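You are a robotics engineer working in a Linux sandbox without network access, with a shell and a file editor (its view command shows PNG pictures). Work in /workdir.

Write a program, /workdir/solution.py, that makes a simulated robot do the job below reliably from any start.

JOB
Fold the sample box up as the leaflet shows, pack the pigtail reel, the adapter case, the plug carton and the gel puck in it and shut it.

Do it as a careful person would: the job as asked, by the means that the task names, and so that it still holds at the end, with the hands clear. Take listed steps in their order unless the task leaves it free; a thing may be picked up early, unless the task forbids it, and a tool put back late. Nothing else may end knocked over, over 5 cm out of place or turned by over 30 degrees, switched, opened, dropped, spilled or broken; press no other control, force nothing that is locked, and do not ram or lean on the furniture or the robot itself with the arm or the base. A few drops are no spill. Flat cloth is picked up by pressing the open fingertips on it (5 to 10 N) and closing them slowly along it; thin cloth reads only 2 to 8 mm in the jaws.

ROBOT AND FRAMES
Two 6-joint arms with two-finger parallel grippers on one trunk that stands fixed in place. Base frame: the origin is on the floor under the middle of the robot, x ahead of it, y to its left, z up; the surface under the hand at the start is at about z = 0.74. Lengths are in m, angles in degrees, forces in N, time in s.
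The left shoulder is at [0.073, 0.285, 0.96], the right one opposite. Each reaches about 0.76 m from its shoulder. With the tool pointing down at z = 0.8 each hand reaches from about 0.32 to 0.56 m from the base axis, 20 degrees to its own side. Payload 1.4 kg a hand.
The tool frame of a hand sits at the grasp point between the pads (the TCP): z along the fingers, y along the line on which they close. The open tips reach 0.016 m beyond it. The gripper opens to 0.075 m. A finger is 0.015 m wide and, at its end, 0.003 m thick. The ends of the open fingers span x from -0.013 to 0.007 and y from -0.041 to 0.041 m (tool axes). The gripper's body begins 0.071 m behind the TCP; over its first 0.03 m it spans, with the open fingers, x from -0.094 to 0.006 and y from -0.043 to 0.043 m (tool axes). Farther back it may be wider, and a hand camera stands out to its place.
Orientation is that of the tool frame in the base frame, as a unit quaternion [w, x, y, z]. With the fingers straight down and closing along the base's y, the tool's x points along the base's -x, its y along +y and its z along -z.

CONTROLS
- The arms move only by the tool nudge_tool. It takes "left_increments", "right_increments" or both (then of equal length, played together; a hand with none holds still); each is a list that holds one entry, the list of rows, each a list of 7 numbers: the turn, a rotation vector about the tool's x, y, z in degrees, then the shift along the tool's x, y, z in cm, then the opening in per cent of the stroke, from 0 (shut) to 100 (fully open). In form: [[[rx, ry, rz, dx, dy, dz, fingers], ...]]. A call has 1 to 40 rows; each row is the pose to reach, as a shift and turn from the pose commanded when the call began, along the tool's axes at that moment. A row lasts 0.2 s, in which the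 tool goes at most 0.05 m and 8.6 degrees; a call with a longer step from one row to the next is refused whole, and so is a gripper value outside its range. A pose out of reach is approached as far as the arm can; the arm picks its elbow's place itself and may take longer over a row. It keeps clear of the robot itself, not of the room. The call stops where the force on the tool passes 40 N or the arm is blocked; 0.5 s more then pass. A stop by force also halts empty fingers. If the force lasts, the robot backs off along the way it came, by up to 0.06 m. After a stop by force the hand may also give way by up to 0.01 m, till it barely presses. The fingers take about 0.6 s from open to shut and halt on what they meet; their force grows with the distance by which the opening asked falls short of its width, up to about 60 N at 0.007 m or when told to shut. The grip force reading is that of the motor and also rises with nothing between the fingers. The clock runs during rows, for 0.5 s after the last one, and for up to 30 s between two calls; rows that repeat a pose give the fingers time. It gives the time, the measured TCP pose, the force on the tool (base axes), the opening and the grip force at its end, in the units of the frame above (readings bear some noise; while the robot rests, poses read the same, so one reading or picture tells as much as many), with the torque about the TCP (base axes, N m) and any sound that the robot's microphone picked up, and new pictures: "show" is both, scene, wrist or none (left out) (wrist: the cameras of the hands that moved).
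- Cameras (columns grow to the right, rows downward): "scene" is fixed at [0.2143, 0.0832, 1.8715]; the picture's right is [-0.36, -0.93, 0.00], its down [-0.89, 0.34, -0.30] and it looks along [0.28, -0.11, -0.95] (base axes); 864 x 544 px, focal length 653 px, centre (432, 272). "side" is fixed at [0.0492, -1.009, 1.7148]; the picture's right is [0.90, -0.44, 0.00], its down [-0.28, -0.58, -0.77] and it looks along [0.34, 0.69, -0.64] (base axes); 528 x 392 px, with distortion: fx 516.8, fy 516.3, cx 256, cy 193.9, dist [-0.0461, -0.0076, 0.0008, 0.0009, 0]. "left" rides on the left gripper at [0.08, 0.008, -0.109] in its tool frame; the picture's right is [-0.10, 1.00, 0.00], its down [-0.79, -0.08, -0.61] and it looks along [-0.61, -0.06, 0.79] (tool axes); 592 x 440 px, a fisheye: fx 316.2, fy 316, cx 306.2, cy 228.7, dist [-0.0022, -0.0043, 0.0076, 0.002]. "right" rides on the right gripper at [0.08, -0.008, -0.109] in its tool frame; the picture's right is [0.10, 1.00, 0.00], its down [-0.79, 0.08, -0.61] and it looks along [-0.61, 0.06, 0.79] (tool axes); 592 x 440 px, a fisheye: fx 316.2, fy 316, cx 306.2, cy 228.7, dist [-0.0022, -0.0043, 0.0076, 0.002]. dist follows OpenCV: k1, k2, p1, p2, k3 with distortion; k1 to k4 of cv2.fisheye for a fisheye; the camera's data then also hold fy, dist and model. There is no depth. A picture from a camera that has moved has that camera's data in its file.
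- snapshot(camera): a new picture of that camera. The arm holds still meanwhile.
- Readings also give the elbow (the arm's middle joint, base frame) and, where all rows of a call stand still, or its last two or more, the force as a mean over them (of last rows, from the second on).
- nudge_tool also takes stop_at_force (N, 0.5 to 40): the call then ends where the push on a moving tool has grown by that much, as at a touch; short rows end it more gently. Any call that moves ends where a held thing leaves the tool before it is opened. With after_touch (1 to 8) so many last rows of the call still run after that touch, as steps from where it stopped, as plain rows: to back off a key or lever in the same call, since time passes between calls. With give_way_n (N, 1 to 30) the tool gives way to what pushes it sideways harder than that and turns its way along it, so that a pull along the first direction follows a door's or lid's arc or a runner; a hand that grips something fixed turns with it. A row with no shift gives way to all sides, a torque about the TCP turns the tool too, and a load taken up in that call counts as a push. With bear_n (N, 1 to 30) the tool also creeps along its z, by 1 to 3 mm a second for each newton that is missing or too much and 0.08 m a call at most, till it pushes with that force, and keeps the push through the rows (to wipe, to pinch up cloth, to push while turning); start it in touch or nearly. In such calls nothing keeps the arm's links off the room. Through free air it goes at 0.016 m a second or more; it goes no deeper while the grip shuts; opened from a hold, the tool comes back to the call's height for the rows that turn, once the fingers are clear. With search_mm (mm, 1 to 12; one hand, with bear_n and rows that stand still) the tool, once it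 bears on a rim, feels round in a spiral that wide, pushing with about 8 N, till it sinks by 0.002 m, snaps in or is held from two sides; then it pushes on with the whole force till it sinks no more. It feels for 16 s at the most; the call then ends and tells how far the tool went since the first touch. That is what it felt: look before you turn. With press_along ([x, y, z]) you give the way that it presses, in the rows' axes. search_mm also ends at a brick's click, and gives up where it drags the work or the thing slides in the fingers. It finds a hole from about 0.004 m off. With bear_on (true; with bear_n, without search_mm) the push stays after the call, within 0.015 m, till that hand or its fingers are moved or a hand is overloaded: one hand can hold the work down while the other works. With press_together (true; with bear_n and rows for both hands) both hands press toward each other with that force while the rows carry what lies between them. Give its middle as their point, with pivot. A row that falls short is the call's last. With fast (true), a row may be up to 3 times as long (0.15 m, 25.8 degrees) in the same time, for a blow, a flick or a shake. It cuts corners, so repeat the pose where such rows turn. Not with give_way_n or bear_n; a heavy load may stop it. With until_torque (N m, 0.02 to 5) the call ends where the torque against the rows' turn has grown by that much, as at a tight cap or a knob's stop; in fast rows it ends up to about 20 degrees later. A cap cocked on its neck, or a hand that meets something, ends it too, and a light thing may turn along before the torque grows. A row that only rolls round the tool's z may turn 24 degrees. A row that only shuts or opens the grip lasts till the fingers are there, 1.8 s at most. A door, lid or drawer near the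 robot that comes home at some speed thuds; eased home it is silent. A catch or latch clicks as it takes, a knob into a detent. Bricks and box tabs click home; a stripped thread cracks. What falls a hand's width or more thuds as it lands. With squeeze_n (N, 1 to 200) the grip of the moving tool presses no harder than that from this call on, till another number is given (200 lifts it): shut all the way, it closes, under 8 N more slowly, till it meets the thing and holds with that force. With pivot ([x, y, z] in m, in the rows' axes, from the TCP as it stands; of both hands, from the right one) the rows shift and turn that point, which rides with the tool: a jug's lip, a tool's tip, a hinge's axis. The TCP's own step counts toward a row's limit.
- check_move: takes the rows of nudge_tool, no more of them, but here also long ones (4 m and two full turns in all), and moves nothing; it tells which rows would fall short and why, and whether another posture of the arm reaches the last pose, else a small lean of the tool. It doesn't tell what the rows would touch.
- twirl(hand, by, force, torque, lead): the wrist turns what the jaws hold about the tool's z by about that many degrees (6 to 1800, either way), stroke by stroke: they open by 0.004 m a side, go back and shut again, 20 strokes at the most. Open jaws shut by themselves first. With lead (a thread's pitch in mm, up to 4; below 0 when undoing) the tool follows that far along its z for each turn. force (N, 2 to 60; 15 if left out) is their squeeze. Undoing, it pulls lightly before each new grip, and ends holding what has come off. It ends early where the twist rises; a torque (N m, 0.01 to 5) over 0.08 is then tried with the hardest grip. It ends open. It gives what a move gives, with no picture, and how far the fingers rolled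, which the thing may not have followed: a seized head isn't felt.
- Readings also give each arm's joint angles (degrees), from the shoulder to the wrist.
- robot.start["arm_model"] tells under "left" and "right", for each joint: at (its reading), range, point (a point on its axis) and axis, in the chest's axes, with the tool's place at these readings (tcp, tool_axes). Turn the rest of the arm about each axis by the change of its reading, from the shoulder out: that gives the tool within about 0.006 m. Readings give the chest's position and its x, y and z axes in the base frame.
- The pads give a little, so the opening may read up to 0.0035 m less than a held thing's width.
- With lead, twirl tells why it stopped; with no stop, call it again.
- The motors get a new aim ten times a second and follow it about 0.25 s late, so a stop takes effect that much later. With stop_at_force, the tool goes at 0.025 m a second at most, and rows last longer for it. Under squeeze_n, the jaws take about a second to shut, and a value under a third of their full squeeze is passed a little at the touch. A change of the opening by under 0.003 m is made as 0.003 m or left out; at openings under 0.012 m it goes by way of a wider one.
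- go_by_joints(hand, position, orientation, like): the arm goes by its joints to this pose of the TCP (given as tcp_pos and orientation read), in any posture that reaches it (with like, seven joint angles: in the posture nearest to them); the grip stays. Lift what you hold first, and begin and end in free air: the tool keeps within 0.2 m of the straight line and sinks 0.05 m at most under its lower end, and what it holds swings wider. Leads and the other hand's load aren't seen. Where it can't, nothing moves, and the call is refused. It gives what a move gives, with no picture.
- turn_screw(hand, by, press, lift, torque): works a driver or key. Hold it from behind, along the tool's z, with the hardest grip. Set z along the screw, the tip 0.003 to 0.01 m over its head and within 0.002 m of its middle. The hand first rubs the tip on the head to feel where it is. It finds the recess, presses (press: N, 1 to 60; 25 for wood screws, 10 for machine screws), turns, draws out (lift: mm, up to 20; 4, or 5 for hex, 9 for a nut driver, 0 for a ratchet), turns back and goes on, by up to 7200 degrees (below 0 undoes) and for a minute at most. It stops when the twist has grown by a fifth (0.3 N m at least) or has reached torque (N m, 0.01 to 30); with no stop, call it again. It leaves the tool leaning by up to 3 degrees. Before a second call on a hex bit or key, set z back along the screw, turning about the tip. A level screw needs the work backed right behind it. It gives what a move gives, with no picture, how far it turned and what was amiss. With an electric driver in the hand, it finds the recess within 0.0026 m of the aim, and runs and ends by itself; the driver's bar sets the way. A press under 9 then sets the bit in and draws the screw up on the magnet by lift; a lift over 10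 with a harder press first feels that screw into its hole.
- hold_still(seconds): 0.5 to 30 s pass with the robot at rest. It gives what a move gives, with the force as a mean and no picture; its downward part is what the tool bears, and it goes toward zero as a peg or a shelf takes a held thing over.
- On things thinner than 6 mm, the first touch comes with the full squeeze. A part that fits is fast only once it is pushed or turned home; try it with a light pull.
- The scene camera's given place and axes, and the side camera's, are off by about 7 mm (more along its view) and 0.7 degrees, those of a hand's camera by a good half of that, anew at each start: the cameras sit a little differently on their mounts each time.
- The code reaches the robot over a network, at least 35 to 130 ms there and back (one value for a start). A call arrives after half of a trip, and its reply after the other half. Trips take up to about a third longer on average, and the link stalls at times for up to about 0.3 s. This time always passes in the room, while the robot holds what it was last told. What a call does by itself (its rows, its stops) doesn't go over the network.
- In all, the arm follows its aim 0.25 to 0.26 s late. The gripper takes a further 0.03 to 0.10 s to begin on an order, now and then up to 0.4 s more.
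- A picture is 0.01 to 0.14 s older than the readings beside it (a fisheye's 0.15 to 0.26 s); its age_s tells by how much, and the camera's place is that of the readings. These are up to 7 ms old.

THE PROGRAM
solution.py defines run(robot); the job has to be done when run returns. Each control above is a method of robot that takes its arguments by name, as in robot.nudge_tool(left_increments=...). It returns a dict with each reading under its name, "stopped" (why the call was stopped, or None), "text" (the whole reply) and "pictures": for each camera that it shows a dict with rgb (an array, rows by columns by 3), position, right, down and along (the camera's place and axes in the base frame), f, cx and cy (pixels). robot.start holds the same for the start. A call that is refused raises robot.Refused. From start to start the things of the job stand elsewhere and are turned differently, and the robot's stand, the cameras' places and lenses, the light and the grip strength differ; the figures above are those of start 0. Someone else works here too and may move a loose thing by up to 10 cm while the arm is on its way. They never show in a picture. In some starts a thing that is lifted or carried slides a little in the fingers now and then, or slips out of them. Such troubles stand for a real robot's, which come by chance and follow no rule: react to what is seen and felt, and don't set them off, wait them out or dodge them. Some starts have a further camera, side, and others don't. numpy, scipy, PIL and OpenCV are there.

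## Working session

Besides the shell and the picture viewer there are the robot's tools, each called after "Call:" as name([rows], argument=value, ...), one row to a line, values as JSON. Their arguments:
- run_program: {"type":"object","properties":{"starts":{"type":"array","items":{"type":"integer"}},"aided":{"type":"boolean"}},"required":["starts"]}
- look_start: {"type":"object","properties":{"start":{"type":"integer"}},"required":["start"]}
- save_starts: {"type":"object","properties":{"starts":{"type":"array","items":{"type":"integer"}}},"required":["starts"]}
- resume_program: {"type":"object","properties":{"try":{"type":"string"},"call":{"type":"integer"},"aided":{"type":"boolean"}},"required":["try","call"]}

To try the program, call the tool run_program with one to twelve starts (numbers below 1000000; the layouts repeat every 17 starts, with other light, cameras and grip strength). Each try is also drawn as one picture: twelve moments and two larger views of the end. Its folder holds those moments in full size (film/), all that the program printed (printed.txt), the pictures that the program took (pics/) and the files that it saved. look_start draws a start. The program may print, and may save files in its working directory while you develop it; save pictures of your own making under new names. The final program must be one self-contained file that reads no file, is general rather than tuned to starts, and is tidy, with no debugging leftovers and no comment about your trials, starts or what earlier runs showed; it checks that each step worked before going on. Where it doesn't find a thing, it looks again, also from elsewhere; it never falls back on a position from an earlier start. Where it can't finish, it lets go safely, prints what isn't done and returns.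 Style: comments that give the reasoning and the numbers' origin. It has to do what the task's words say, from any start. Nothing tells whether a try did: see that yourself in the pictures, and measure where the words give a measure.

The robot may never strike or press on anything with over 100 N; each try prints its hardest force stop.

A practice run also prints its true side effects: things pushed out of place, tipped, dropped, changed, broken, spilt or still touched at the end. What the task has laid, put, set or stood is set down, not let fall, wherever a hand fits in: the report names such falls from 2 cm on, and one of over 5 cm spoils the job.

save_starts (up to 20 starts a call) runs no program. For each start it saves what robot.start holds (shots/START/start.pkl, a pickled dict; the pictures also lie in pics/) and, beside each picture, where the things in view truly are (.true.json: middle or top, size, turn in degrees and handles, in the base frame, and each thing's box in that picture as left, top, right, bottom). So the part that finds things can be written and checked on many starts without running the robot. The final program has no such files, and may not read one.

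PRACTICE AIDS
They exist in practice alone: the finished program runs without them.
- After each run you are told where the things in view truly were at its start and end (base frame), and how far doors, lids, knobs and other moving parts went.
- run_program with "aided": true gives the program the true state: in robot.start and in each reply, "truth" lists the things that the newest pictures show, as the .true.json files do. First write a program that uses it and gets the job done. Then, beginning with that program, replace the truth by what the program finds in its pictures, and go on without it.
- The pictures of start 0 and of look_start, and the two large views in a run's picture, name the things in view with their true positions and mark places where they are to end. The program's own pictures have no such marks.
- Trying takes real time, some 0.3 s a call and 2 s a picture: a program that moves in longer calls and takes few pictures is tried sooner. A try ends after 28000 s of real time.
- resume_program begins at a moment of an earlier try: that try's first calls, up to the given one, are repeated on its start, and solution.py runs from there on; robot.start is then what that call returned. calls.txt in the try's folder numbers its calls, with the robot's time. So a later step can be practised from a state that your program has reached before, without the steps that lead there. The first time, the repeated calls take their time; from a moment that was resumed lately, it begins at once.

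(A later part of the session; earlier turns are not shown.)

```bash
cd /workdir && cat src/e_fold.py
```

```text
# ---------------------------------------------------------------- pinching, holding and creasing

SET = 0.59  # a crease that is held bent for some seconds keeps this share of the angle
YIELD = 1.3  # N m per m of crease: the torque at which the card sets, from the wrist's readings
SIDE_OF = {"left": -1, "right": 1}  # the sign of the box's x at each hand's side, with the lid away from the robot

# Where the box is worked on, chosen from the arms' reach.
# With the lid away it lies at the first of two places, or as far towards the second as the leaflet's stand demands.
LID_AWAY = on_table(0.39, -0.035, -92), on_table(0.37, -0.07, -96)
LID_RIGHT = on_table(0.39, 0.03, 180)
LID_RAISED = on_table(0.43, 0.04, 183)
PACKING = on_table(0.41, 0.02, 232)


def spring(panel, angle, rest=0):
    """The torque that holds a crease at this angle. A new one yields at 14 degrees, an old one where it was bent to."""
    _, _, axis, outline = PANELS[panel]
    return YIELD * np.ptp(outline @ axis[:2]) * np.clip((angle - rest) / max(14, rest / SET - rest), 0, 1)


def press(rig, hand, point, force, lean=25):
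    """Holds the box down at a point of it with the shut fingers, which lean out of the other hand's way."""
    def target(option, height=0.0):
        pitch, flip = option
        z = turn(-pitch * Y) @ (-UP * cos(lean) - SIDE[hand] * Y * sin(lean))
        return tool(z, flip * X, apply(rig.estimate.box(), [*point, CARD + 0.001 + height]))

    way = easiest(hand, [(pitch, flip) for pitch in range(-10, 31, 5) for flip in (-1, 1)],
                  lambda o: [target(o), target(o, 0.04)], lambda o: abs(o[0]) / 5)
    park(rig, OTHER[hand])
    travel(rig, hand, target(way, 0.03), 0)
    home_in(rig, hand, lambda: target(way, 0.03), 0.006)
    rig.go(hand, Leg(target(way), step=0.007), Leg(target(way), push=-force * UP))
    rig.note(f"pressing {force} {way}", hand)


def let_up(rig, hand):
    rig.go(hand, Leg(rig.arms[hand].aimed_pose()))
    park(rig, hand)


def plan_pinch(hand, places, point, into, leans=range(-40, 41, 5)):
    """The grip on a panel, in the flat blank's frame, that the hand can keep through these places of it.

    The fingertips lie at `point`; the fingers run along `into`, leaning in the card's plane as little as may be."""
    def grip(option):
        z = turn(option[0] * UP) @ into
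        return tool(z, option[1] * np.cross(UP, z), np.array([*point, CARD / 2][:3]))

    options = [(lean, flip) for lean in leans for flip in (-1, 1)]
    return grip(easiest(hand, options, lambda o: [P @ grip(o) for P in places], lambda o: abs(o[0]) / 8))


def check_card(rig, hand):
    """The jaws read about 2 mm on one layer of card and 9 mm on the rolled front wall."""
    if not 0.0008 < rig.arms[hand].gap_read < 0.013:
        raise Trouble(f"the {hand} hand hasn't got the card")


def shut_on_card(rig, hand, leg):
    rig.go(hand, leg._replace(gap=0, wait=5), squeeze_n=200)
    rig.note("pinched", hand)
    check_card(rig, hand)


def pinch(rig, hand, panel, G, depth, gap=0.04, ahead=0):
    """Takes a standing panel over its edge; the hand may come turned `ahead` degrees into the fold."""
    def taken():
        return rig.place_of(panel, {panel: rig.angle(panel) + ahead}) @ G

    def astride(back=0.0):
        return shift(apply(rig.place_of(panel) @ G, TIP) - apply(taken(), TIP)) @ taken() @ shift(-back * UP)

    travel(rig, hand, astride(depth + 0.018), gap)
    home_in(rig, hand, lambda: astride(depth + 0.012), 0.003)
    rig.go(hand, Leg(astride(), step=0.01))
    shut_on_card(rig, hand, Leg(taken(), step=0.006))
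    rig.estimate.expect(panel, rig.angle(panel) + ahead, 4)


def follow_grip(rig, hand, panel, G):
    """The box slides with a pinch, so the hand's pose tells where it has got to."""
    check_card(rig, hand)
    T, grip = rig.arms[hand].pose(), frames(rig.estimate.angles())[panel] @ G
    B = on_table(0, 0, yaw_of(T @ inv(grip)))
    rig.estimate.put_box(shift(apply(T, TIP) - apply(B @ grip, TIP)) @ B, 6, 4)


def unhand(rig, hand, depth, gap=0.03):
    T = rig.arms[hand].aimed_pose()
    rig.go(hand, Leg(T, gap, wait=2), Leg(T @ shift(-(depth + 0.02) * UP), step=0.015), sliding=True)


def turning(T, place, crease, torque, down):
    """The leg to T that presses down and turns with this torque about a crease, whose panel is at `place`."""
    axis, push = place[:3, :3] @ PANELS[crease][2], -down * UP
    torque -= np.cross(apply(T, TIP) - apply(place, PANELS[crease][1]), push) @ axis
    return Leg(T, push=push, twist=torque * axis)


def bending(rig, G, crease, span=np.inf, panel=None):
    """Legs that hold a pinched panel with a crease at an angle.

    Where no other hand holds the box, the table takes the torque `span` from the crease, so the hand presses down."""
    def leg(angle, torque):
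        T = rig.place_of(panel or crease, {crease: angle}) @ G
        return turning(T, rig.place_of(crease, {crease: angle}), crease, torque, 2.5 + torque / span)

    return leg


def crease_over(rig, hand, crease, top, leg, back_to=None, reached=None, **options):
    """Folds a crease to `top` with leg(angle, torque), waits for the card to set and follows it back.

    Where the crease needn't follow the hand all the way, reached() tells how far it has."""
    before = rig.rests.get(crease, 0)
    rig.go(hand, *[leg(a, spring(crease, a, before)) for a in np.arange(top, rig.angle(crease), -5)[::-1]],
           leg(top, spring(crease, top, SET * top)), **options)
    rig.call("hold_still", seconds=4)
    rest = SET * (reached() if reached else top)
    rig.note(f"held {rest / SET:.0f}", hand)
    rig.go(hand, *[leg(a, spring(crease, a, rest)) for a in np.linspace(top, rest if back_to is None else back_to, 12)],
           **options)
    rig.rests[crease] = rest
    rig.estimate.expect(crease, rest if back_to is None else back_to, 5)


# ---------------------------------------------------------------- moving the box

def is_at(rig, goal):
    D = inv(goal) @ rig.estimate.box()
    return np.linalg.norm(D[:2, 3]) < 0.018 and abs(yaw_of(D)) < 4.5


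# The middles of the ears and wings: a push on so small a panel meets the mat's friction right under the finger.
SPOTS = [np.array([s * x, y, CARD]) for s in (-1, 1) for x, y in ((0.113, -0.098), (0.113, 0.096), (0.103, 0.2))]


def way_to(rig, goal):
    return [between(rig.estimate.box(), goal, t) for t in np.linspace(0, 1, 8)]


def stand_gap(rig, places, enough=0.015):
    """How near the flat blank comes to the leaflet's stand at these places."""
    rim = np.vstack([apply(B, RIM[1])[:, :2] for B in places])
    return min(enough, rig.stand.query(rim)[0].min())


def next_stroke(rig, goal):
    """A turn of over 60 degrees, or one that would brush the stand, is made about the blank's middle, off the stand."""
    yaw = yaw_of(rig.estimate.box())
    swing = wrap(yaw_of(goal) - yaw)
    if abs(swing) < 12 or abs(swing) < 60 and stand_gap(rig, way_to(rig, goal)[1:]) > 0.005:
        return goal
    yaw += swing / np.ceil(abs(swing) / 60)
    options = [on_table(0.42, y, yaw) @ shift(-0.063 * Y) for y in (-0.1, -0.115, -0.13, -0.145)]
    return max(options, key=lambda B: stand_gap(rig, way_to(rig, B)[1:]))


def slide_blank(rig, goal):
    """Draws the flat blank towards goal with both hands: fingers grip card (0.8) better than the mat does (0.5)."""
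    def touching(hand, hold, B, height=0.001):
        spot, pitch = hold
        place = apply(B, spot + height * UP)
        outward = unit((place - shoulder(hand)) * [1, 1, 0])
        return tool(outward * sin(pitch) - UP * cos(pitch) - 0.25 * SIDE[hand] * Y, -X - 0.3 * outward, place)

    def merit(hand, hold):
        return min(12, ease(hand, [touching(hand, hold, B, h) for B in ends for h in (0, 0.03)])) - abs(hold[1]) / 6

    def worth(pair):
        """The hands need 0.14 m beside each other."""
        apart = min((B[:3, :3] @ (pair["left"][0] - pair["right"][0]))[1] for B in ends)
        return min(merit(hand, pair[hand]) for hand in HANDS) + 10 * apart - 1000 * max(0, 0.14 - apart)

    goal = next_stroke(rig, goal)
    ends = rig.estimate.box(), goal
    lefts, rights = ([max(((spot, pitch) for pitch in range(-10, 50, 4)), key=lambda hold: merit(hand, hold))
                      for spot in SPOTS] for hand in HANDS)
    holds = max(({"left": left, "right": right} for left in lefts for right in rights), key=worth)
    for hand in HANDS:
        travel(rig, hand, touching(hand, holds[hand], rig.estimate.box(), 0.025), 0)
    for hand in HANDS:
        home_in(rig, hand, lambda: touching(hand, holds[hand], rig.estimate.box(), 0.025), 0.005)
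    start, drag = rig.estimate.box(), dict.fromkeys(HANDS, ZERO)
    aims = {hand: touching(hand, holds[hand], start) for hand in HANDS}
    rig.move({hand: [Leg(T, step=0.012), Leg(T, push=-10 * UP, wait=1)] for hand, T in aims.items()})
    # The mat's friction isn't known, so each hand adds to its pull by how far it trails: 0.2 N a millimetre.
    for t in np.r_[np.linspace(0, 1, 1 + steps_between(start, goal, 0.025, 10))[1:], [1] * 3]:
        aims = {hand: touching(hand, holds[hand], between(start, goal, t)) for hand in HANDS}
        rig.move({hand: [Leg(T, push=drag[hand] - 10 * UP, wait=1)] for hand, T in aims.items()})
        lags = {hand: (apply(T, TIP) - apply(rig.arms[hand].pose(), TIP)) * [1, 1, 0] for hand, T in aims.items()}
        if t == 1 and max(map(np.linalg.norm, lags.values())) < 0.005:
            break
        for hand in HANDS:
            drag[hand] = drag[hand] + 200 * lags[hand]
            drag[hand] *= min(1, 7 / np.linalg.norm(drag[hand]))
    rig.note("slid", *HANDS)
    rig.move({hand: [Leg(T, push=-6 * UP), Leg(T), Leg(shift(0.05 * UP) @ T)] for hand, T in aims.items()})
    rig.estimate.put_box(goal, 12, 4)


def take_wall(rig, hand, wall, places):
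    """Pinches the middle of a side or of the rolled front wall, in a way that suits these places of the box."""
    point, into = ((0, -0.098, 0.0049), Y) if wall == "front" else ((0.1115 * wall[1], 0), -wall[1] * X)
    G = plan_pinch(hand, [B @ frames(rig.estimate.angles())[wall] for B in places], point, into)
    pinch(rig, hand, wall, G, 0.025, 0.034)
    return G


def bring(rig, hand, wall, G, goal):
    """Draws the box to goal by a pinched wall."""
    grip = frames(rig.estimate.angles())[wall] @ G
    if not is_at(rig, goal):
        rig.go(hand, *[Leg(shift(0.006 * UP) @ B @ grip, step=0.012) for B in way_to(rig, goal)],
               Leg(goal @ grip, push=-UP, step=0.005))
        follow_grip(rig, hand, wall, G)


def place_box(rig, goal):
    """Brings the box to goal with the first hand that reaches a standing wall all the way."""
    if is_at(rig, goal):
        return
    sides = [("side", s) for s in (-1, 1) if rig.angle(("side", s)) > 55]
    walls = ["front"] if rig.angle("inner") > 85 else sides
    if not walls:
        slide_blank(rig, goal)
        survey(rig)
        return
    holds = [(hand, wall) for hand in HANDS for wall in walls]
    hand, wall = max(holds, key=lambda hold: wall_ease(rig, *hold, goal))
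    park(rig, OTHER[hand])
    G = take_wall(rig, hand, wall, way_to(rig, goal))
    bring(rig, hand, wall, G, goal)
    unhand(rig, hand, 0.025)
    rig.look(hand)


def wall_ease(rig, hand, wall, goal):
    """How easily an upright hand keeps hold of a wall on the box's way to goal."""
    middle, along = (-0.073 * Y, X) if wall == "front" else (0.0915 * wall[1] * X, Y)
    return max(ease(hand, [B @ tool(-UP, flip * along, middle + 0.022 * UP) for B in way_to(rig, goal)])
               for flip in (-1, 1))


# ---------------------------------------------------------------- the leaflet's steps 2 and 3: sides and ears

def ear_height(rig, s):
    return apply(rig.place_of(("ear", s, 1)), [0.1135 * s, 0.115, 0])[2] - TABLE


def raise_ear(rig, hand, force):
    """Gives the far ear a set, so that a finger can get under the flat blank.

    A finger stands on the table, pushes its pad against the ear's bevelled corner and lifts it by friction."""
    s = SIDE_OF[hand]
    ear, gap = ("ear", s, 1), 0.045
    corner, inward = np.array([s * 0.1296, 0.1156, 0.0007]), np.array([-0.89 * s, -0.45, 0])

    def leg(option, offset=ZERO, push=ZERO, angle=0, **more):
        lean, flip = option
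        z = (inward * sin(8) - UP * cos(8)) * cos(lean) + np.cross(UP, inward) * sin(lean)
        x = flip * np.cross(inward * cos(8) + UP * sin(8), z)
        point = finger(-np.sign(np.cross(z, x) @ inward), gap)
        B, F = rig.estimate.box(), frames({ear: angle})[ear]
        return Leg(B @ tool(z, x, apply(F, corner) + offset, point), gap, (B @ F)[:3, :3] @ push, 0.004, at=point,
                   **more)

    def fingertip():
        return apply(inv(rig.estimate.box()) @ rig.arms[hand].pose(), leg(way).at)

    way = easiest(hand, [(lean, flip) for lean in range(-24, 25, 3) for flip in (-1, 1)],
                  lambda o: [leg(o, angle=a).pose for a in (0, 50)], lambda o: abs(o[0]) / 3)
    travel(rig, hand, leg(way, 0.012 * (UP - inward)).pose, gap)
    home_in(rig, hand, lambda: leg(way, 0.012 * (UP - inward)).pose)
    rig.go(hand, leg(way, -0.01 * inward, -5 * UP, wait=2), leg(way, ZERO, 5 * inward - 4 * UP),
           leg(way, ZERO, (force + 1) * inward - 3 * UP, wait=2))
    rig.note("at the edge", hand)
    # The soft arm trails by a varying amount, so the lift goes on until the fingertip is high enough.
    for angles in ((4, 8, 16), (24,), (32,), (40,), (48,), (56,), (64,), (72,)):
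        rig.go(hand, *[leg(way, ZERO, force * inward + 1.5 * UP, a) for a in angles])
        lost = (fingertip() - corner)[0] * -s > 0.016
        if lost or fingertip()[2] > 0.031:
            break
    rig.note(f"lift {force} {angles[-1]} {np.round(1000 * fingertip())}", hand)
    if not lost:
        rig.call("hold_still", seconds=3)
    rig.go(hand, leg(way, -0.03 * inward + 0.02 * lost * UP, ZERO, angles[-1])._replace(step=0.01))
    rig.estimate.box_touched()
    rig.estimate.expect(ear, 20 * (not lost), 8)
    rig.look(hand, each(ear, 0, 50))


def get_under(rig, hand, G, slope):
    """Slips a finger under the raised ear and pinches it, which lifts the side to `slope`."""
    s = SIDE_OF[hand]
    side, ear = ("side", s), ("ear", s, 1)

    def under(back=0.0, up=0.0):
        """With the jaws 0.04 m open, the lower fingertip just clears the table."""
        offset = (back - 0.007 * sin(slope)) * s * X + (up + 0.007 * cos(slope)) * UP
        return shift(rig.estimate.box()[:3, :3] @ offset) @ rig.place_of(side, {side: slope}) @ G

    travel(rig, hand, under(0.04, 0.012), 0.04)
    home_in(rig, hand, lambda: under(0.035, 0.008))
    inward = -s * rig.estimate.box()[:3, 0]
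    rig.go(hand, Leg(under(0.03), push=-2 * UP, step=0.004), Leg(under(), push=3 * inward - UP, step=0.005))
    rig.note("under", hand)
    rig.estimate.expect(ear, 0, 5)
    shut_on_card(rig, hand, bending(rig, G, side, 0.16, ear)(slope, spring(side, slope)))
    rig.estimate.expect(side, slope, 4)
< truncated lines 314-503 >
...r", 1, -1): 90}


def roll_front(rig):
    """With the jaws wide open, one finger first gets under the sloping front wall and stands it up.

    It comes in lengthwise, since from above it would catch on the curl. The jaws close with the hand
    lying so flat and high that the other finger passes 0.01 m over the inner wall's edge."""
    def before():
        return astride_front(rig, 62, STROKE, 0.031, front=np.clip(rig.angle("front"), 30, 60), clear=0.012).pose

    place_box(rig, LID_RIGHT)
    press(rig, "right", (0, 0.06), 22, 35)
    travel(rig, "left", before() @ shift(-0.045 * UP), STROKE)
    home_in(rig, "left", lambda: before() @ shift(-0.045 * UP), 0.005)
    rig.go("left", Leg(before(), step=0.01))
    home_in(rig, "left", before, 0.003)
    rig.go("left", astride_front(rig, 62, STROKE, 0.031, (3, 2), front=65, wait=2),
           astride_front(rig, 64, STROKE, 0.031, (5, 2), front=80),
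           astride_front(rig, 66, STROKE, 0.031, (6, 1), wait=2))
    rig.note("roll stand", "left")
    rig.go("left", *[astride_front(rig, 66, width, 0.031, (6, 0)) for width in (0.068, 0.061, 0.054, 0.047)],
           sliding=True, squeeze_n=25)
    rig.note("roll close", "left")
    for stage in ROLL:
        rig.go("left", astride_front(rig, *stage, wait=2), sliding=True, squeeze_n=25)
        rig.note(f"roll {stage[0]}", "left")
        if rig.reply["left_finger_force"] > 13:  # twice what the creases take
            raise Trouble("a finger has met the inner wall's edge")
    if rig.arms["left"].pose()[2, 3] - rig.arms["left"].aimed_pose()[2, 3] > 0.014:
        raise Trouble("the inner wall doesn't get past the ears")
    seat_tabs(rig)
    let_up(rig, "right")


def tabs_home(rig):
    """Nothing else in this job clicks."""
    return rig.clicks >= 2


def seat_tabs(rig):
    """The tabs scrape over the base to their slots and click in when the inner wall is drawn down by 1 mm.

    Rolling the shut hand moves one pad against the other: outward it lifts the inner wall, so that the
    tabs don't jam on the way, and inward it draws that wall down."""
    def squeeze(tilt, width, force, down=1, wait=4):
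        leg = astride_front(rig, tilt, width, 0.014, (2, -down), gap=0, wait=wait)
        rig.go("left", leg, sliding=True, squeeze_n=force)

    squeeze(2, 0.018, 40)
    for force in (30, 40, 50):
        squeeze(6, 0.012, 40)
        squeeze(6, 0.01, 200, wait=8)
        squeeze(-2, 0.01, force)
        rig.note("squeezed", "left")
        if not 0.006 < rig.arms["left"].gap_read < 0.015:
            raise Trouble("the two walls don't lie flat between the fingers")
        for tilt, down in ((-8, 8), (-14, 12), (-19, 16), (-24, 20)):
            if not tabs_home(rig):
                squeeze(tilt, 0.012, force, down)
                rig.note(f"dragged {tilt}", "left")
        rig.go("left", astride_front(rig, 0, 0.01, 0.014, (0, -3), gap=0), sliding=True, squeeze_n=10)
        if tabs_home(rig):
            break
    else:
        raise Trouble("the tabs haven't clicked into their slots")
    for crease, angle in LOCKED.items():
        rig.estimate.expect(crease, angle, 1)
    rig.estimate.box_touched()
    unhand(rig, "left", 0.035)


# ---------------------------------------------------------------- steps 6 and 7: back wall, wings and flap

def raise_back(rig):
    """The tray is tipped over the back wall, which stays flat on the table, as far as the arm reaches."""
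    def tipped(angle):
        return rig.estimate.box() @ about(PANELS["back"][1], -angle * X)

    def leg(angle, torque):
        """Pressed down so hard, the back wall bears the torque within its own height and spares the lid's crease."""
        return turning(tipped(angle) @ grip, rig.estimate.box(), "back", -torque, 3 + 15 * torque)

    top = 86
    place_box(rig, LID_RIGHT)
    park(rig, "left")
    G = take_wall(rig, "right", "front", [tipped(a) for a in (0, 45, top)])
    grip = frames(rig.estimate.angles())["front"] @ G
    rig.estimate.expect("back", 0, 1)
    crease_over(rig, "right", "back", top, leg, back_to=0)
    follow_grip(rig, "right", "front", G)
    rig.estimate.expect("back", 36, 6)
    unhand(rig, "right", 0.025)


def leaning(x, y, yaw, tilt):
    """A place of the box with its back lifted off the table."""
    return on_table(x, y, yaw) @ about(-0.078 * Y, tilt * X)


# How the left hand offers each wing to the right one, whose wrist then has room for the whole fold.
OFFERED = {-1: leaning(0.42, 0.02, 130, 12), 1: leaning(0.46, -0.01, 152, 16)}


def fold_wing(rig, s):
    """The right hand takes the wing from its far end, where its body passes over the lid."""
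    wing, top = ("wing", s), 150

    def grip(slant):
        return tool(-Y * cos(slant) - s * X * sin(slant), -s * X, np.array([0.116 * s, 0.231, CARD / 2]))

    def leg(angle, torque):
        P = rig.place_of(wing, {wing: angle})
        return turning(P @ G, P, wing, torque, 0)

    G = grip(easiest("right", range(10, 31, 5), cost=lambda slant: -slant / 4, poses_of=lambda slant: [
        rig.place_of(wing, {wing: a}) @ grip(slant) for a in np.linspace(rig.angle(wing), top, 7)]))
    pinch(rig, "right", wing, G, 0.022)
    crease_over(rig, "right", wing, top, leg)
    check_card(rig, "right")
    unhand(rig, "right", 0.06)


def fold_flap(rig):
    """The flap is left springy, since only its rub on the front wall holds the lid shut."""
    def place(angle):
        """Towards the end the arm has to bear the lid down a little."""
        return rig.place_of("flap", {"flap": angle, "back": rig.angle("back") - np.interp(angle, (50, top), (0, 10))})

    def leg(angle, torque):
        return turning(place(angle) @ G, place(angle), "flap", torque, 0)

    top = 100
    G = plan_pinch("right", [place(a) for a in np.linspace(rig.angle("flap"), top, 4)], (0, 0.279), -Y)
    pinch(rig, "right", "flap", G, 0.024)
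    crease_over(rig, "right", "flap", top, leg)
    check_card(rig, "right")
    unhand(rig, "right", 0.025)


def wing_done(rig, s):
    return rig.angle(("wing", s)) > 80


def flap_done(rig):
    return rig.angle("flap") > 42


def fold_lid_edges(rig):
    """The left hand holds the box by its front wall all the while, and leaves it ready for packing."""
    def offer(B):
        rig.go("left", Leg(B @ grip, push=-3 * UP, step=0.008))
        check_card(rig, "left")
        rig.estimate.put_box(rig.arms["left"].pose() @ inv(grip), 4, 2, lying=False)
        for crease in ("back", "lid"):
            rig.estimate.expect(crease, rig.angle(crease), 3)
        rig.look("left")

    park(rig, "right")
    G = take_wall(rig, "left", "front", [rig.estimate.box(), *OFFERED.values(), LID_RAISED, PACKING])
    grip = frames(rig.estimate.angles())["front"] @ G
    try:
        for s in (-1, 1):
            if not wing_done(rig, s):
                offer(OFFERED[s])
                fold_wing(rig, s)
        if not flap_done(rig):
            offer(LID_RAISED)
            fold_flap(rig)
    except Trouble:
        let_go(rig, ["right"])
        rig.go("left", Leg(LID_RAISED @ grip, step=0.008))
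        raise
    finally:
        park(rig, "right")
    offer(LID_RAISED)
    bring(rig, "left", "front", G, PACKING)
    unhand(rig, "left", 0.025)


# ---------------------------------------------------------------- step 8: the lid

def rise(rig):
    """The angle by which the lid stands open."""
    return 180 - rig.angle("back") - rig.angle("lid")


def from_behind(rig, tilt, upper, gap, push=ZERO, **more):
    """The right hand's leg with its upper fingertip at a point of the box, leaning back by `tilt`.

    The flatter the hand lies, the more it has to point away from the robot for the wrist's sake."""
    B, R = rig.estimate.box(), turn(-np.interp(tilt, (35, 70), (8, 40)) * UP)
    z = turn(np.interp(tilt, (35, 70), (8, 0)) * Y) @ R @ (-Y * sin(tilt) - UP * cos(tilt))
    T = B @ tool(z, R @ X, upper, finger(1, gap))
    return Leg(T, gap, B[:3, :3] @ push, 0.012, at=finger(1, gap))._replace(**more)


def under_lid(rig, back, lid, tilt, gap=0.0, force=0.0, along=0.055, clear=0.0, **more):
    """The upper fingertip pushes on the lid's outside, so far along from its hinge."""
    F = frames({"back": back, "lid": lid})["lid"]
    return from_behind(rig, tilt, apply(F, [0, 0.1213 + along, -0.001 - clear]), gap, force * F[:3, 2], **more)


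def brace(rig, force=0.0, clear=0.0, height=0.034, **more):
    """The right hand's shut fingers back the box up."""
    return from_behind(rig, 35, np.array([0, 0.083 + clear, height]), 0, -force * Y, **more)


def cradle(rig, rising, flap, push=(0, 0), clear=0.0, back=86, **more):
    """The left hand has the lid's front corner between its fingertips, one on the lid, one 26 mm down the flap."""
    F, tilt = frames({"back": back, "lid": 180 - back - rising, "flap": flap}), np.clip(56 - rising, 10, 35)
    outer, normal = apply(F["flap"], [0, 0.2905, -clear]), F["lid"][:3, 2]
    width = (apply(F["lid"], [0, 0.26, -clear]) - outer) @ normal / ((Y * cos(tilt) + UP * sin(tilt)) @ normal)
    return from_front(rig, tilt, outer, width, push, step=0.006)._replace(**more)


def on_lid(rig, rising, tilt, width, push=(0, 0), **more):
    """The left hand's inner fingertip bears on the lid, 20 mm from its front edge."""
    inner = apply(frames({"back": 86, "lid": 94 - rising})["lid"], [0, 0.2445, 0])
    return from_front(rig, tilt, inner - width * (Y * cos(tilt) + UP * sin(tilt)), width, push, **more)


def swing_lid(rig):
    """The right hand brings the lid over until its wings have slid in behind the sides.

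    The left one holds the front wall down, and then only backs it up, out of the flap's way."""
    back, lid = rig.angle("back"), rig.angle("lid")
    park(rig, "right")
    G = take_wall(rig, "left", "front", way_to(rig, LID_RAISED))
    bring(rig, "left", "front", G, LID_RAISED)
    rig.go("left", Leg(rig.arms["left"].aimed_pose(), push=-6 * UP))
    rig.look("left")
    if back + lid < 60:
        travel(rig, "right", under_lid(rig, back, lid, 70, along=0.17, clear=0.03).pose, 0)
        rig.go("right", under_lid(rig, back, lid, 70, along=0.1, clear=0.015),
               under_lid(rig, back + 12, lid, 70, along=0.075, clear=0.006), under_lid(rig, 62, lid + 2, 68, 0, 1.5),
               under_lid(rig, 75, lid + 5, 66, 0.01, 2))
    else:
        travel(rig, "right", under_lid(rig, back, lid, 66, clear=0.04).pose, 0)
        rig.go("right", under_lid(rig, back, lid, 66))
    rig.go("right", under_lid(rig, 91, max(10, lid - 10), 63, 0.025, 3), under_lid(rig, 92, 26, 56, 0.04, 4))
    rig.note("lid up", "right")
    rig.go("left", astride_front(rig, 0, 0.01, 0.022, gap=0), astride_front(rig, 0, 0.03, 0.03, (3, 0), wait=1),
           astride_front(rig, 25, 0.033, 0.033, (3, 0)), astride_front(rig, 55, 0.035, 0.036, (3, 0)),
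           astride_front(rig, 55, 0.018, 0.036, (3, 0)), sliding=True)
    for lid, tilt, gap in ((40, 48, 0.05), (50, 42, 0.055), (58, 37, 0.058), (65, 33, 0.06)):
        rig.go("right", under_lid(rig, 91, lid, tilt, gap, 4, wait=1), sliding=True)
        rig.note(f"lid {lid}", "right")
    rig.go("right", under_lid(rig, 90, 63, 34, 0.06, 2), sliding=True)
    rig.go("left", astride_front(rig, 55, 0.018, 0.036, clear=0.045), astride_front(rig, 45, 0.03, 0.1, clear=0.045),
           sliding=True)
    rig.estimate.expect("back", 89, 3)
    rig.estimate.expect("lid", 66, 5)
    rig.estimate.box_touched(4, 2)
    rig.look("left", each("lid", 35, 85))


def tuck_flap(rig):
    """The left hand folds the flap in past the front wall and lowers the lid, while the right one backs the box up."""
    def near():
        return cradle(rig, rise(rig), rig.angle("flap"), clear=0.008, back=rig.angle("back"))

    def backed(leg, force):
        rig.move({"left": [leg._replace(wait=2)], "right": [brace(rig, force, wait=2)]}, sliding=True)
        rig.note("tuck", "left", "right")

    rig.go("left", near()._replace(pose=shift(0.02 * UP) @ near().pose, step=0.015), near())
    home_in(rig, "left", lambda: near().pose)
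    flap = rig.angle("flap")
    rig.go("left", cradle(rig, rise(rig), flap + 8, (1, -1), back=rig.angle("back")),
           cradle(rig, 22, flap + 10, (1, -2)), sliding=True)
    away = shift(0.02 * UP + 0.03 * rig.estimate.box()[:3, 1]) @ rig.arms["right"].aimed_pose()
    rig.go("right", Leg(rig.arms["right"].aimed_pose()), Leg(away), brace(rig, 0, 0.02, 0.07), brace(rig, 0, 0.01),
           brace(rig, 1), sliding=True)
    backed(cradle(rig, 22, 80, (2.5, -2)), 1.5)
    backed(cradle(rig, 22, 100, (4, -1.5)), 3)
    for crease, angle, spread in (("back", 86, 3), ("lid", 72, 4), ("flap", 100, 10)):
        rig.estimate.expect(crease, angle, spread)
    rig.estimate.box_touched(4, 2)
    rig.look("left")
    # The flap's edge clears the front wall from 97 degrees on, and is behind it from a rise of 13 degrees down.
    backed(cradle(rig, 21, 110, (4, -1.5)), 3)
    backed(cradle(rig, 15, 108, (4, -2)), 3)
    # The hand rolls, so that the outer fingertip stays 12 mm over the front wall and can't hook into it.
    backed(on_lid(rig, 10, 24, 0.026, (3, -3)), 3)
    backed(on_lid(rig, 6, 6, 0.027, (1, -4)), 1)
    backed(on_lid(rig, 2, -12, 0.028, (0, -4)), 0)
    rig.move({"left": [on_lid(rig, 2, -12, 0.028), on_lid(rig, 22, 0, 0.028)],
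              "right": [brace(rig, 0, 0.01), brace(rig, 0, 0.04, 0.06)]}, sliding=True)
    for crease, angle in (("back", 86), ("lid", 88), ("flap", 88)):
        rig.estimate.expect(crease, angle, 3)
    rig.estimate.box_touched(4, 2)
    rig.look("left", each("lid", 44, 94))


def press_lid(rig):
    """Presses harder and harder until the lid lies level with the walls, where the flap stands on the base."""
    park(rig, "right")
    travel(rig, "left", on_lid(rig, rise(rig) + 12, 8, 0).pose, 0)
    home_in(rig, "left", lambda: on_lid(rig, rise(rig) + 12, 8, 0).pose, 0.004)
    for down in (4, 6, 9, 12):
        leg = on_lid(rig, 0, 8, 0, (0, -down), wait=3)
        rig.go("left", leg)
        if rig.arms["left"].pose()[2, 3] < leg.pose[2, 3] - 0.001:
            break
    rig.call("hold_still", seconds=4)
    rig.note(f"shut {down}", "left")
    sunk = rig.arms["left"].pose()[2, 3] < leg.pose[2, 3] + 0.005
    rig.go("left", on_lid(rig, 0, 8, 0), on_lid(rig, 15, 8, 0))
    if not sunk:
        raise Trouble("the lid won't go down")
    for crease, angle in (("back", 86), ("lid", 94), ("flap", 85)):
        rig.estimate.expect(crease, angle, 1.5)


def shut_lid(rig):
    """Takes the lid on from wherever it stands; below 13 degrees only a tucked flap can be holding it."""
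    if rise(rig) > 55:
        swing_lid(rig)
    elif rise(rig) > 13:
        travel(rig, "right", brace(rig, 0, 0.02, 0.07).pose, 0)
        travel(rig, "left", shift(0.03 * UP) @ cradle(rig, rise(rig), rig.angle("flap"), clear=0.008).pose)
    if rise(rig) > 13:
        tuck_flap(rig)
    if rise(rig) > 13:
        raise Trouble("the flap hasn't stayed in")
    press_lid(rig)
```

```bash
cd /workdir && cat src/f_main.py && cat dev/h.py && cat dev/tabs.py
```

```text
# ---------------------------------------------------------------- the job

def clear_table(rig):
    pics = survey(rig, known=False)
    mat = find_mat(pics, [rig.estimate.camera(pic) for pic in pics])
    spot(rig, rig.items)
    for _ in range(12):
        in_the_way = [item for item in rig.items if not is_aside(item)]
        if not in_the_way:
            break
        try:
            set_aside(rig, max(in_the_way, key=lambda item: abs(item.pose[1, 3])), mat)
        except Trouble as trouble:
            print(f"While clearing the table: {trouble}.")
            let_go(rig)
            spot(rig, rig.items)
    else:
        raise Trouble("the items can't be moved out of the way")


def lay_out(rig):
    pic = survey(rig)[0]
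    rig.stand = KDTree(find_stand(pic, rig.estimate.camera(pic)))
    goal = rig.lid_away = max((between(*LID_AWAY, t) for t in np.linspace(0, 1, 6)), key=lambda B: stand_gap(rig, [B]))
    until(rig, "laying the blank straight", lambda: slide_blank(rig, goal), lambda: is_at(rig, goal), tries=10)


def sides_up(rig):
    for hand in ("right", "left"):
        side, ear = ("side", SIDE_OF[hand]), ("ear", SIDE_OF[hand], 1)
        until(rig, "folding a side up", lambda: fold_side(rig, hand), lambda: rig.angle(side) > 60,
              each(side, 0, 100), each(ear, 0, 60))


def ears_in(rig):
    for hand in HANDS:
        ears = [("ear", SIDE_OF[hand], end) for end in (-1, 1)]
        until(rig, "folding the ears in", lambda: fold_ears(rig, hand), lambda: min(map(rig.angle, ears)) > 70,
              each(("side", SIDE_OF[hand]), 60, 105), *[each(ear, -40, 110) for ear in ears])


def front_up(rig):
    until(rig, "folding the front wall up", lambda: raise_front(rig), lambda: rig.angle("front") > 38,
          each("front", 0, 80))


def front_curled(rig):
    """A top crease that was bent by less than 75 degrees stays too steep for the tabs to reach their slots."""
    bent = [{"front": front, "top": top} for front in range(15, 71, 5) for top in range(0, 81, 10)]
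    until(rig, "creasing the front wall's top", lambda: curl_front(rig),
          lambda: rig.angle("top") + rig.angle("inner") > 35 and rig.rests.get("top", 0) > SET * 75, bent)


def front_rolled(rig):
    """The two creases at the wall's top lie so close together that only their sum shows from afar."""
    summed = [{"front": front, "top": min(bend, 55), "inner": max(0, bend - 55)}
              for front in range(12, 91, 6) for bend in range(10, 181, 15)]
    shared = [{"top": top, "inner": inner} for top in range(10, 71, 10) for inner in range(0, 91, 10)]
    for _ in range(4):
        front_curled(rig)
        try:
            roll_front(rig)
            survey(rig)
            return
        except Trouble as trouble:
            print(f"While rolling the front wall over: {trouble}.")
            let_go(rig)
            survey(rig, summed, shared)
    raise Trouble("rolling the front wall over hasn't worked")


# The lid's crease may have yielded along with the back wall's.
BACK_AND_LID = [{"back": back, "lid": lid} for back in range(0, 46, 5) for lid in (0, 10, 20, 30)]


def back_up(rig):
    until(rig, "folding the back wall up", lambda: raise_back(rig), lambda: rig.angle("back") > 22, BACK_AND_LID)


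def edges_in(rig):
    until(rig, "folding the wings and the flap in", lambda: fold_lid_edges(rig),
          lambda: wing_done(rig, -1) and wing_done(rig, 1) and flap_done(rig),
          BACK_AND_LID, each(("wing", -1), 0, 110), each(("wing", 1), 0, 110), each("flap", 0, 80))


def pack_items(rig):
    for _ in range(16):
        loose = [item for item in rig.items if item.packed is None]
        try:
            if loose:
                place_box(rig, PACKING)
                pack(rig, loose[0])
            elif all_packed(rig):
                return
        except Trouble as trouble:
            print(f"While packing: {trouble}.")
            let_go(rig)
            survey(rig)
            spot(rig, loose)
            for item in loose:
                judge(rig, item)
                if item.lifted:  # it has slipped, and is to be set down properly even if it fell into the box
                    item.packed, item.lifted = None, False
    raise Trouble("packing hasn't worked")


def lid_shut(rig):
    ajar = [{"back": back, "lid": lid, "flap": 60} for back in range(30, 91, 10) for lid in range(0, 81, 10)]
    tucked = [{"back": 86, "lid": lid, "flap": 88} for lid in range(82, 95, 2)]
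    until(rig, "shutting the lid", lambda: shut_lid(rig), lambda: rise(rig) < 5, ajar + tucked, tries=6)


STEPS = (("the table cleared", clear_table), ("the blank laid out", lay_out), ("the sides up", sides_up),
         ("the ears in", ears_in), ("the front wall up", front_up), ("its top creased", front_curled),
         ("the front wall rolled over", front_rolled), ("the back wall up", back_up),
         ("the wings and the flap in", edges_in), ("the items packed", pack_items), ("the lid shut", lid_shut))


def run(robot):
    rig = Rig(robot)
    for k, (_, step) in enumerate(STEPS):
        try:
            step(rig)
        except Trouble as trouble:
            let_go(rig)
            stand_back(rig)
            print(f"Giving up: {trouble}. Not done: {', '.join(name for name, _ in STEPS[k:])}.")
            return
    print("The box is folded, packed and shut.")


# ---- development harness
import os, pickle, traceback
np.set_printoptions(precision=3, suppress=True, linewidth=220)
_LOG = open("log.txt", "a")
def log(*a): _LOG.write(" ".join(str(x) for x in a) + "\n"); _LOG.flush()
NAMES = {"left front ear": ("ear", -1, -1), "left back ear": ("ear", -1, 1), "right front ear": ("ear", 1, -1), "right back ear": ("ear", 1, 1), "left side": ("side", -1), "right side": ("side", 1), "front wall": "front", "wall top": "top", "inner wall": "inner", "back wall": "back", "lid": "lid", "lid flap": "flap", "left lid wing": ("wing", -1), "right lid wing": ("wing", 1)}
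def short(n): return n if isinstance(n, str) else n[0][0].upper() + "".join("+" if s > 0 else "-" for s in n[1:])
PEEK = True
_print = print
def print(*a): log('>>>>>', *a); _print(*a)
def blobs(hand, q):
    S, E, F, W, N, T = links(hand, q); out = N[:, 0] * -1
    caps = [(E, F, .035), (F, W, .03), (W, W + .06 * out, .036), (W, apply(T, [-.044, 0, -.1]), .035),
            (apply(T, [-.07, .03, -.088]), apply(T, [-.018, .03, -.088]), .024), (apply(T, [-.07, -.03, -.088]), apply(T, [-.018, -.03, -.088]), .024),
            (apply(T, [0, 0, -.13]), apply(T, [.085, 0, -.112]), .016), (apply(T, [-.03, 0, -.06]), apply(T, [0, 0, 0]), .014)]
    return np.array([[*(a + (b - a) * t), r] for a, b, r in caps for t in np.linspace(0, 1, 6)])
def clearance(ql, qr):
    a, b = blobs("left", ql), blobs("right", qr)
    d = np.linalg.norm(a[:, None, :3] - b[None, :, :3], axis=2) - a[:, None, 3] - b[None, :, 3]
    i, j = np.unravel_index(d.argmin(), d.shape)
    return d.min() * 1000, "fnmhrrcg"[i // 6] + "fnmhrrcg"[j // 6]
_row = Arm.row
def row(self, q, *a):
    self.trace = getattr(self, "trace", []) + [q]; return _row(self, q, *a)
Arm.row = row
class DevRig(Rig):
    def move(self, legs, *a, **k):
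        first = {h: arm.true_joints() for h, arm in self.arms.items()}
        for arm in self.arms.values(): arm.trace = []
        try: super().move(legs, *a, **k)
        finally:
            tr = {h: [first[h]] + arm.trace for h, arm in self.arms.items()}; n = max(map(len, tr.values()))
            if np.linalg.norm(tool_at("left", tr["left"][-1])[:3, 3] - tool_at("right", tr["right"][-1])[:3, 3]) < .35 or n > 10:
                c = min(clearance(*[tr[h][min(i, len(tr[h]) - 1)] for h in HANDS]) for i in range(n - 1, -1, -2))
                if c[0] < 35: log(f"[{self.n}] near {c[0]:.0f}{c[1]}", traceback.extract_stack()[-3].name, traceback.extract_stack()[-2].name)
    n = 0; clicks = 0; true = None; tbox = None; shots = None
    def call(self, control, **a):
        r = super().call(control, **a); self.n += 1
        if self.true is None: self.true = {}
        for t in r.get("truth", []):
            if "now" in t: self.true[NAMES[t["name"][11:]]] = t["now"]
            elif t["name"] == "sample box": self.tbox = t
            elif "centre" in t: self.true[t["name"]] = t
        extra = [l for l in r["text"].split("\n") if l and not l.startswith(("left_", "right_", "time", "chest", "left joints", "right joints", "taken", "stops so far"))]
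        if extra or r.get("stopped"): log(f"[{self.n}] !!", r.get("stopped"), [e[:200] for e in extra])
        return r
    def fresh(self, n, v):
        self.last = getattr(self, "last", {}); old = self.last.get(n, (0, 0)); self.last[n] = v
        return old != v
    def state(self):
        A = self.estimate.angles(); B = self.estimate.box(); t = self.tbox; s = ""
        if t: s = f"box {t['centre'][0]:.3f} {t['centre'][1]:.3f} {(t['centre'][2]-.741)*1000:.0f} y{t['yaw']:.0f} t{t['tilt']} e{np.round((apply(B,[0,0,.001])-t['centre'])*1000).astype(int)}{wrap(yaw_of(B)-t['yaw']):.0f} "
        else: s = f"box {B[:3,3]} {yaw_of(B):.0f} "
        return s + " ".join(f"{short(n)}={self.true.get(n, np.nan):.0f}/{A[n]:.0f}" for n in A if self.fresh(n, (round(self.true.get(n, 0) / 3), round(A[n] / 3))))
    def hand_state(self, h):
        a = self.arms[h]; B = inv(self.estimate.box()); T = B @ a.pose()
        return f"{h[0]} tip{np.round(apply(T,TIP)*1000).astype(int)} miss{np.round((apply(T,TIP)-apply(B@a.aimed_pose(),TIP))*1000).astype(int)}{np.round(turn_of(T@inv(B@a.aimed_pose()))).astype(int)} g{a.gap_read*1000:.1f}/{self.reply[h+'_finger_force']:.0f} F{np.round(B[:3,:3]@self.reply[h+'_contact_force']).astype(int)}"
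    def picture(self, camera, settle=True):
        p = super().picture(camera, settle)
        pickle.dump((p, self.estimate.__dict__, self.true, self.tbox), open(f"p{self.n:03d}.pkl", "wb"))
        return p
    def look(self, camera, *d):
        p = super().look(camera, *d)
        log(f"[{self.n}] look {camera} {'%d/%d' % self.estimate.agreement(p)}", self.hand_state(camera) if camera in HANDS else "", self.state())
        return p
    def note(self, msg, *hands, pics=(), item=None):
        if self.tbox and hands and PEEK: self.picture(hands[0], False)
        extra = ["%d/%d" % self.estimate.agreement(p) for p in pics]
        if item is not None or "put down" in msg or "moved" in msg:
            item = item or next(i for i in self.items if i.name in msg); t = self.true.get(item.name)
            if t: extra += [t["centre"], t["yaw"], t["tilt"], "err", np.round((item.pose[:2, 3] - t["centre"][:2]) * 1000)]
        log(f"[{self.n}] {msg}:", *extra, *[self.hand_state(h) for h in hands], self.state())
    def mark(self, name):
        self.call("hold_still", seconds=.5)
        st = {k: v for k, v in self.__dict__.items() if k not in ("robot", "arms", "estimate", "items")}; st["_items"] = [{k: v for k, v in i.__dict__.items() if k not in ("colour", "looks")} for i in self.items]
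        pickle.dump((st, self.estimate.__dict__, {h: {k: v for k, v in a.__dict__.items() if k != "estimate"} for h, a in self.arms.items()}), open(f"ck_{name}.pkl", "wb"))
        log(f"=== mark {name} call {self.n} t={self.reply['time']:.0f}")
def stages(robot, fs):
    if robot.start["time"] > 1:
        d, name = open("/workdir/resume.txt").read().split()
        st, e, arms = pickle.load(open(f"/workdir/runs/{d}/ck_{name}.pkl", "rb"))
        rig = DevRig.__new__(DevRig); rig.__dict__.update(st); rig.robot = robot; rig.estimate = Estimate(); rig.estimate.__dict__.update(e); rig.arms = {}; rig.last = {}; rig.robot = robot; rig.items = make_items(); rig.rests = st.get("rests", {})
        for i, d in zip(rig.items, st["_items"]): i.__dict__.update({k: d[k] for k in ("pose", "packed")})
        for h in HANDS:
            a = rig.arms[h] = Arm.__new__(Arm); a.lag = LAG; a.adrift = False; a.load = np.zeros(6); a.__dict__.update(arms[h]); a.estimate = rig.estimate; a.push = np.r_[a.push, 0, 0, 0][:6]
        fs = fs[[n for n, _ in fs].index(name) + 1:]
    else: rig = DevRig(robot)
    try:
        for n, f in fs: f(rig); rig.mark(n)
    except Exception:
        log(traceback.format_exc()[-900:])
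def use_truth(rig):
    t = rig.tbox; rig.estimate.put_box(on_table(*t["centre"][:2], t["yaw"]), 4, 1.5)
    for n in Estimate.CREASE: rig.estimate.expect(n, rig.true.get(n, 0), 2 if abs(rig.true.get(n, 0)) > 2 else .3)
def moments(rig, hand, creases):
    t = rig.tbox; B = on_table(*t["centre"][:2], t["yaw"]); F = frames(rig.true_angles()); r = rig.reply
    f, m, p = -np.array(r[hand + "_contact_force"]), -np.array(r[hand + "_wrist_torque"]), rig.arms[hand].pose()[:3, 3]
    return " ".join(f"M{short(c)}={((m + np.cross(p - apply(B @ F[c], PANELS[c][1]), f)) @ ((B @ F[c])[:3, :3] @ PANELS[c][2])):.2f}" for c in creases)
DevRig.true_angles = lambda self: {n: self.true.get(n, 0) for n in Estimate.CREASE}

STAGES = [(f.__name__, f) for _, f in STEPS]
def run(robot): stages(robot, STAGES)
WATCH = [False]
_move = DevRig.move
def move(self, legs, *a, **k):
    try: _move(self, legs, *a, **k)
    finally:
        if WATCH[0]:
            for h in HANDS:
                if self.arms[h].gap_read < 0.013 and self.arms[h].gap_read > 0.005:
                    self.call("snapshot", camera=h)
                    t = self.true; st = traceback.extract_stack()
                    log(f"[{self.n}] W", st[-4].name, st[-3].name, f"f{t.get('front',0):.1f} t{t.get('top',0):.1f} i{t.get('inner',0):.1f} tilt{self.tbox['tilt']}", self.hand_state(h), np.round(inv(self.estimate.box())[:3, :3] @ self.reply[h + '_wrist_torque'], 2))
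DevRig.move = move
def watch(rig): WATCH[0] = True
def w_back(rig): WATCH[0] = True; back_up(rig)
def w_edges(rig): WATCH[0] = True; edges_in(rig)
def run(robot): stages(robot, STAGES[:7] + [("back_up", w_back), ("edges_in", w_edges)])
# a first pinch that is too deep, to exercise the repeat
_plan = plan_pinch
def plan_pinch(hand, places, point, *a):
    if point[1] == -0.123 and os.path.exists("/workdir/deep.txt"): point = (0, -0.123 + float(open("/workdir/deep.txt").read()))
    return _plan(hand, places, point, *a)
```

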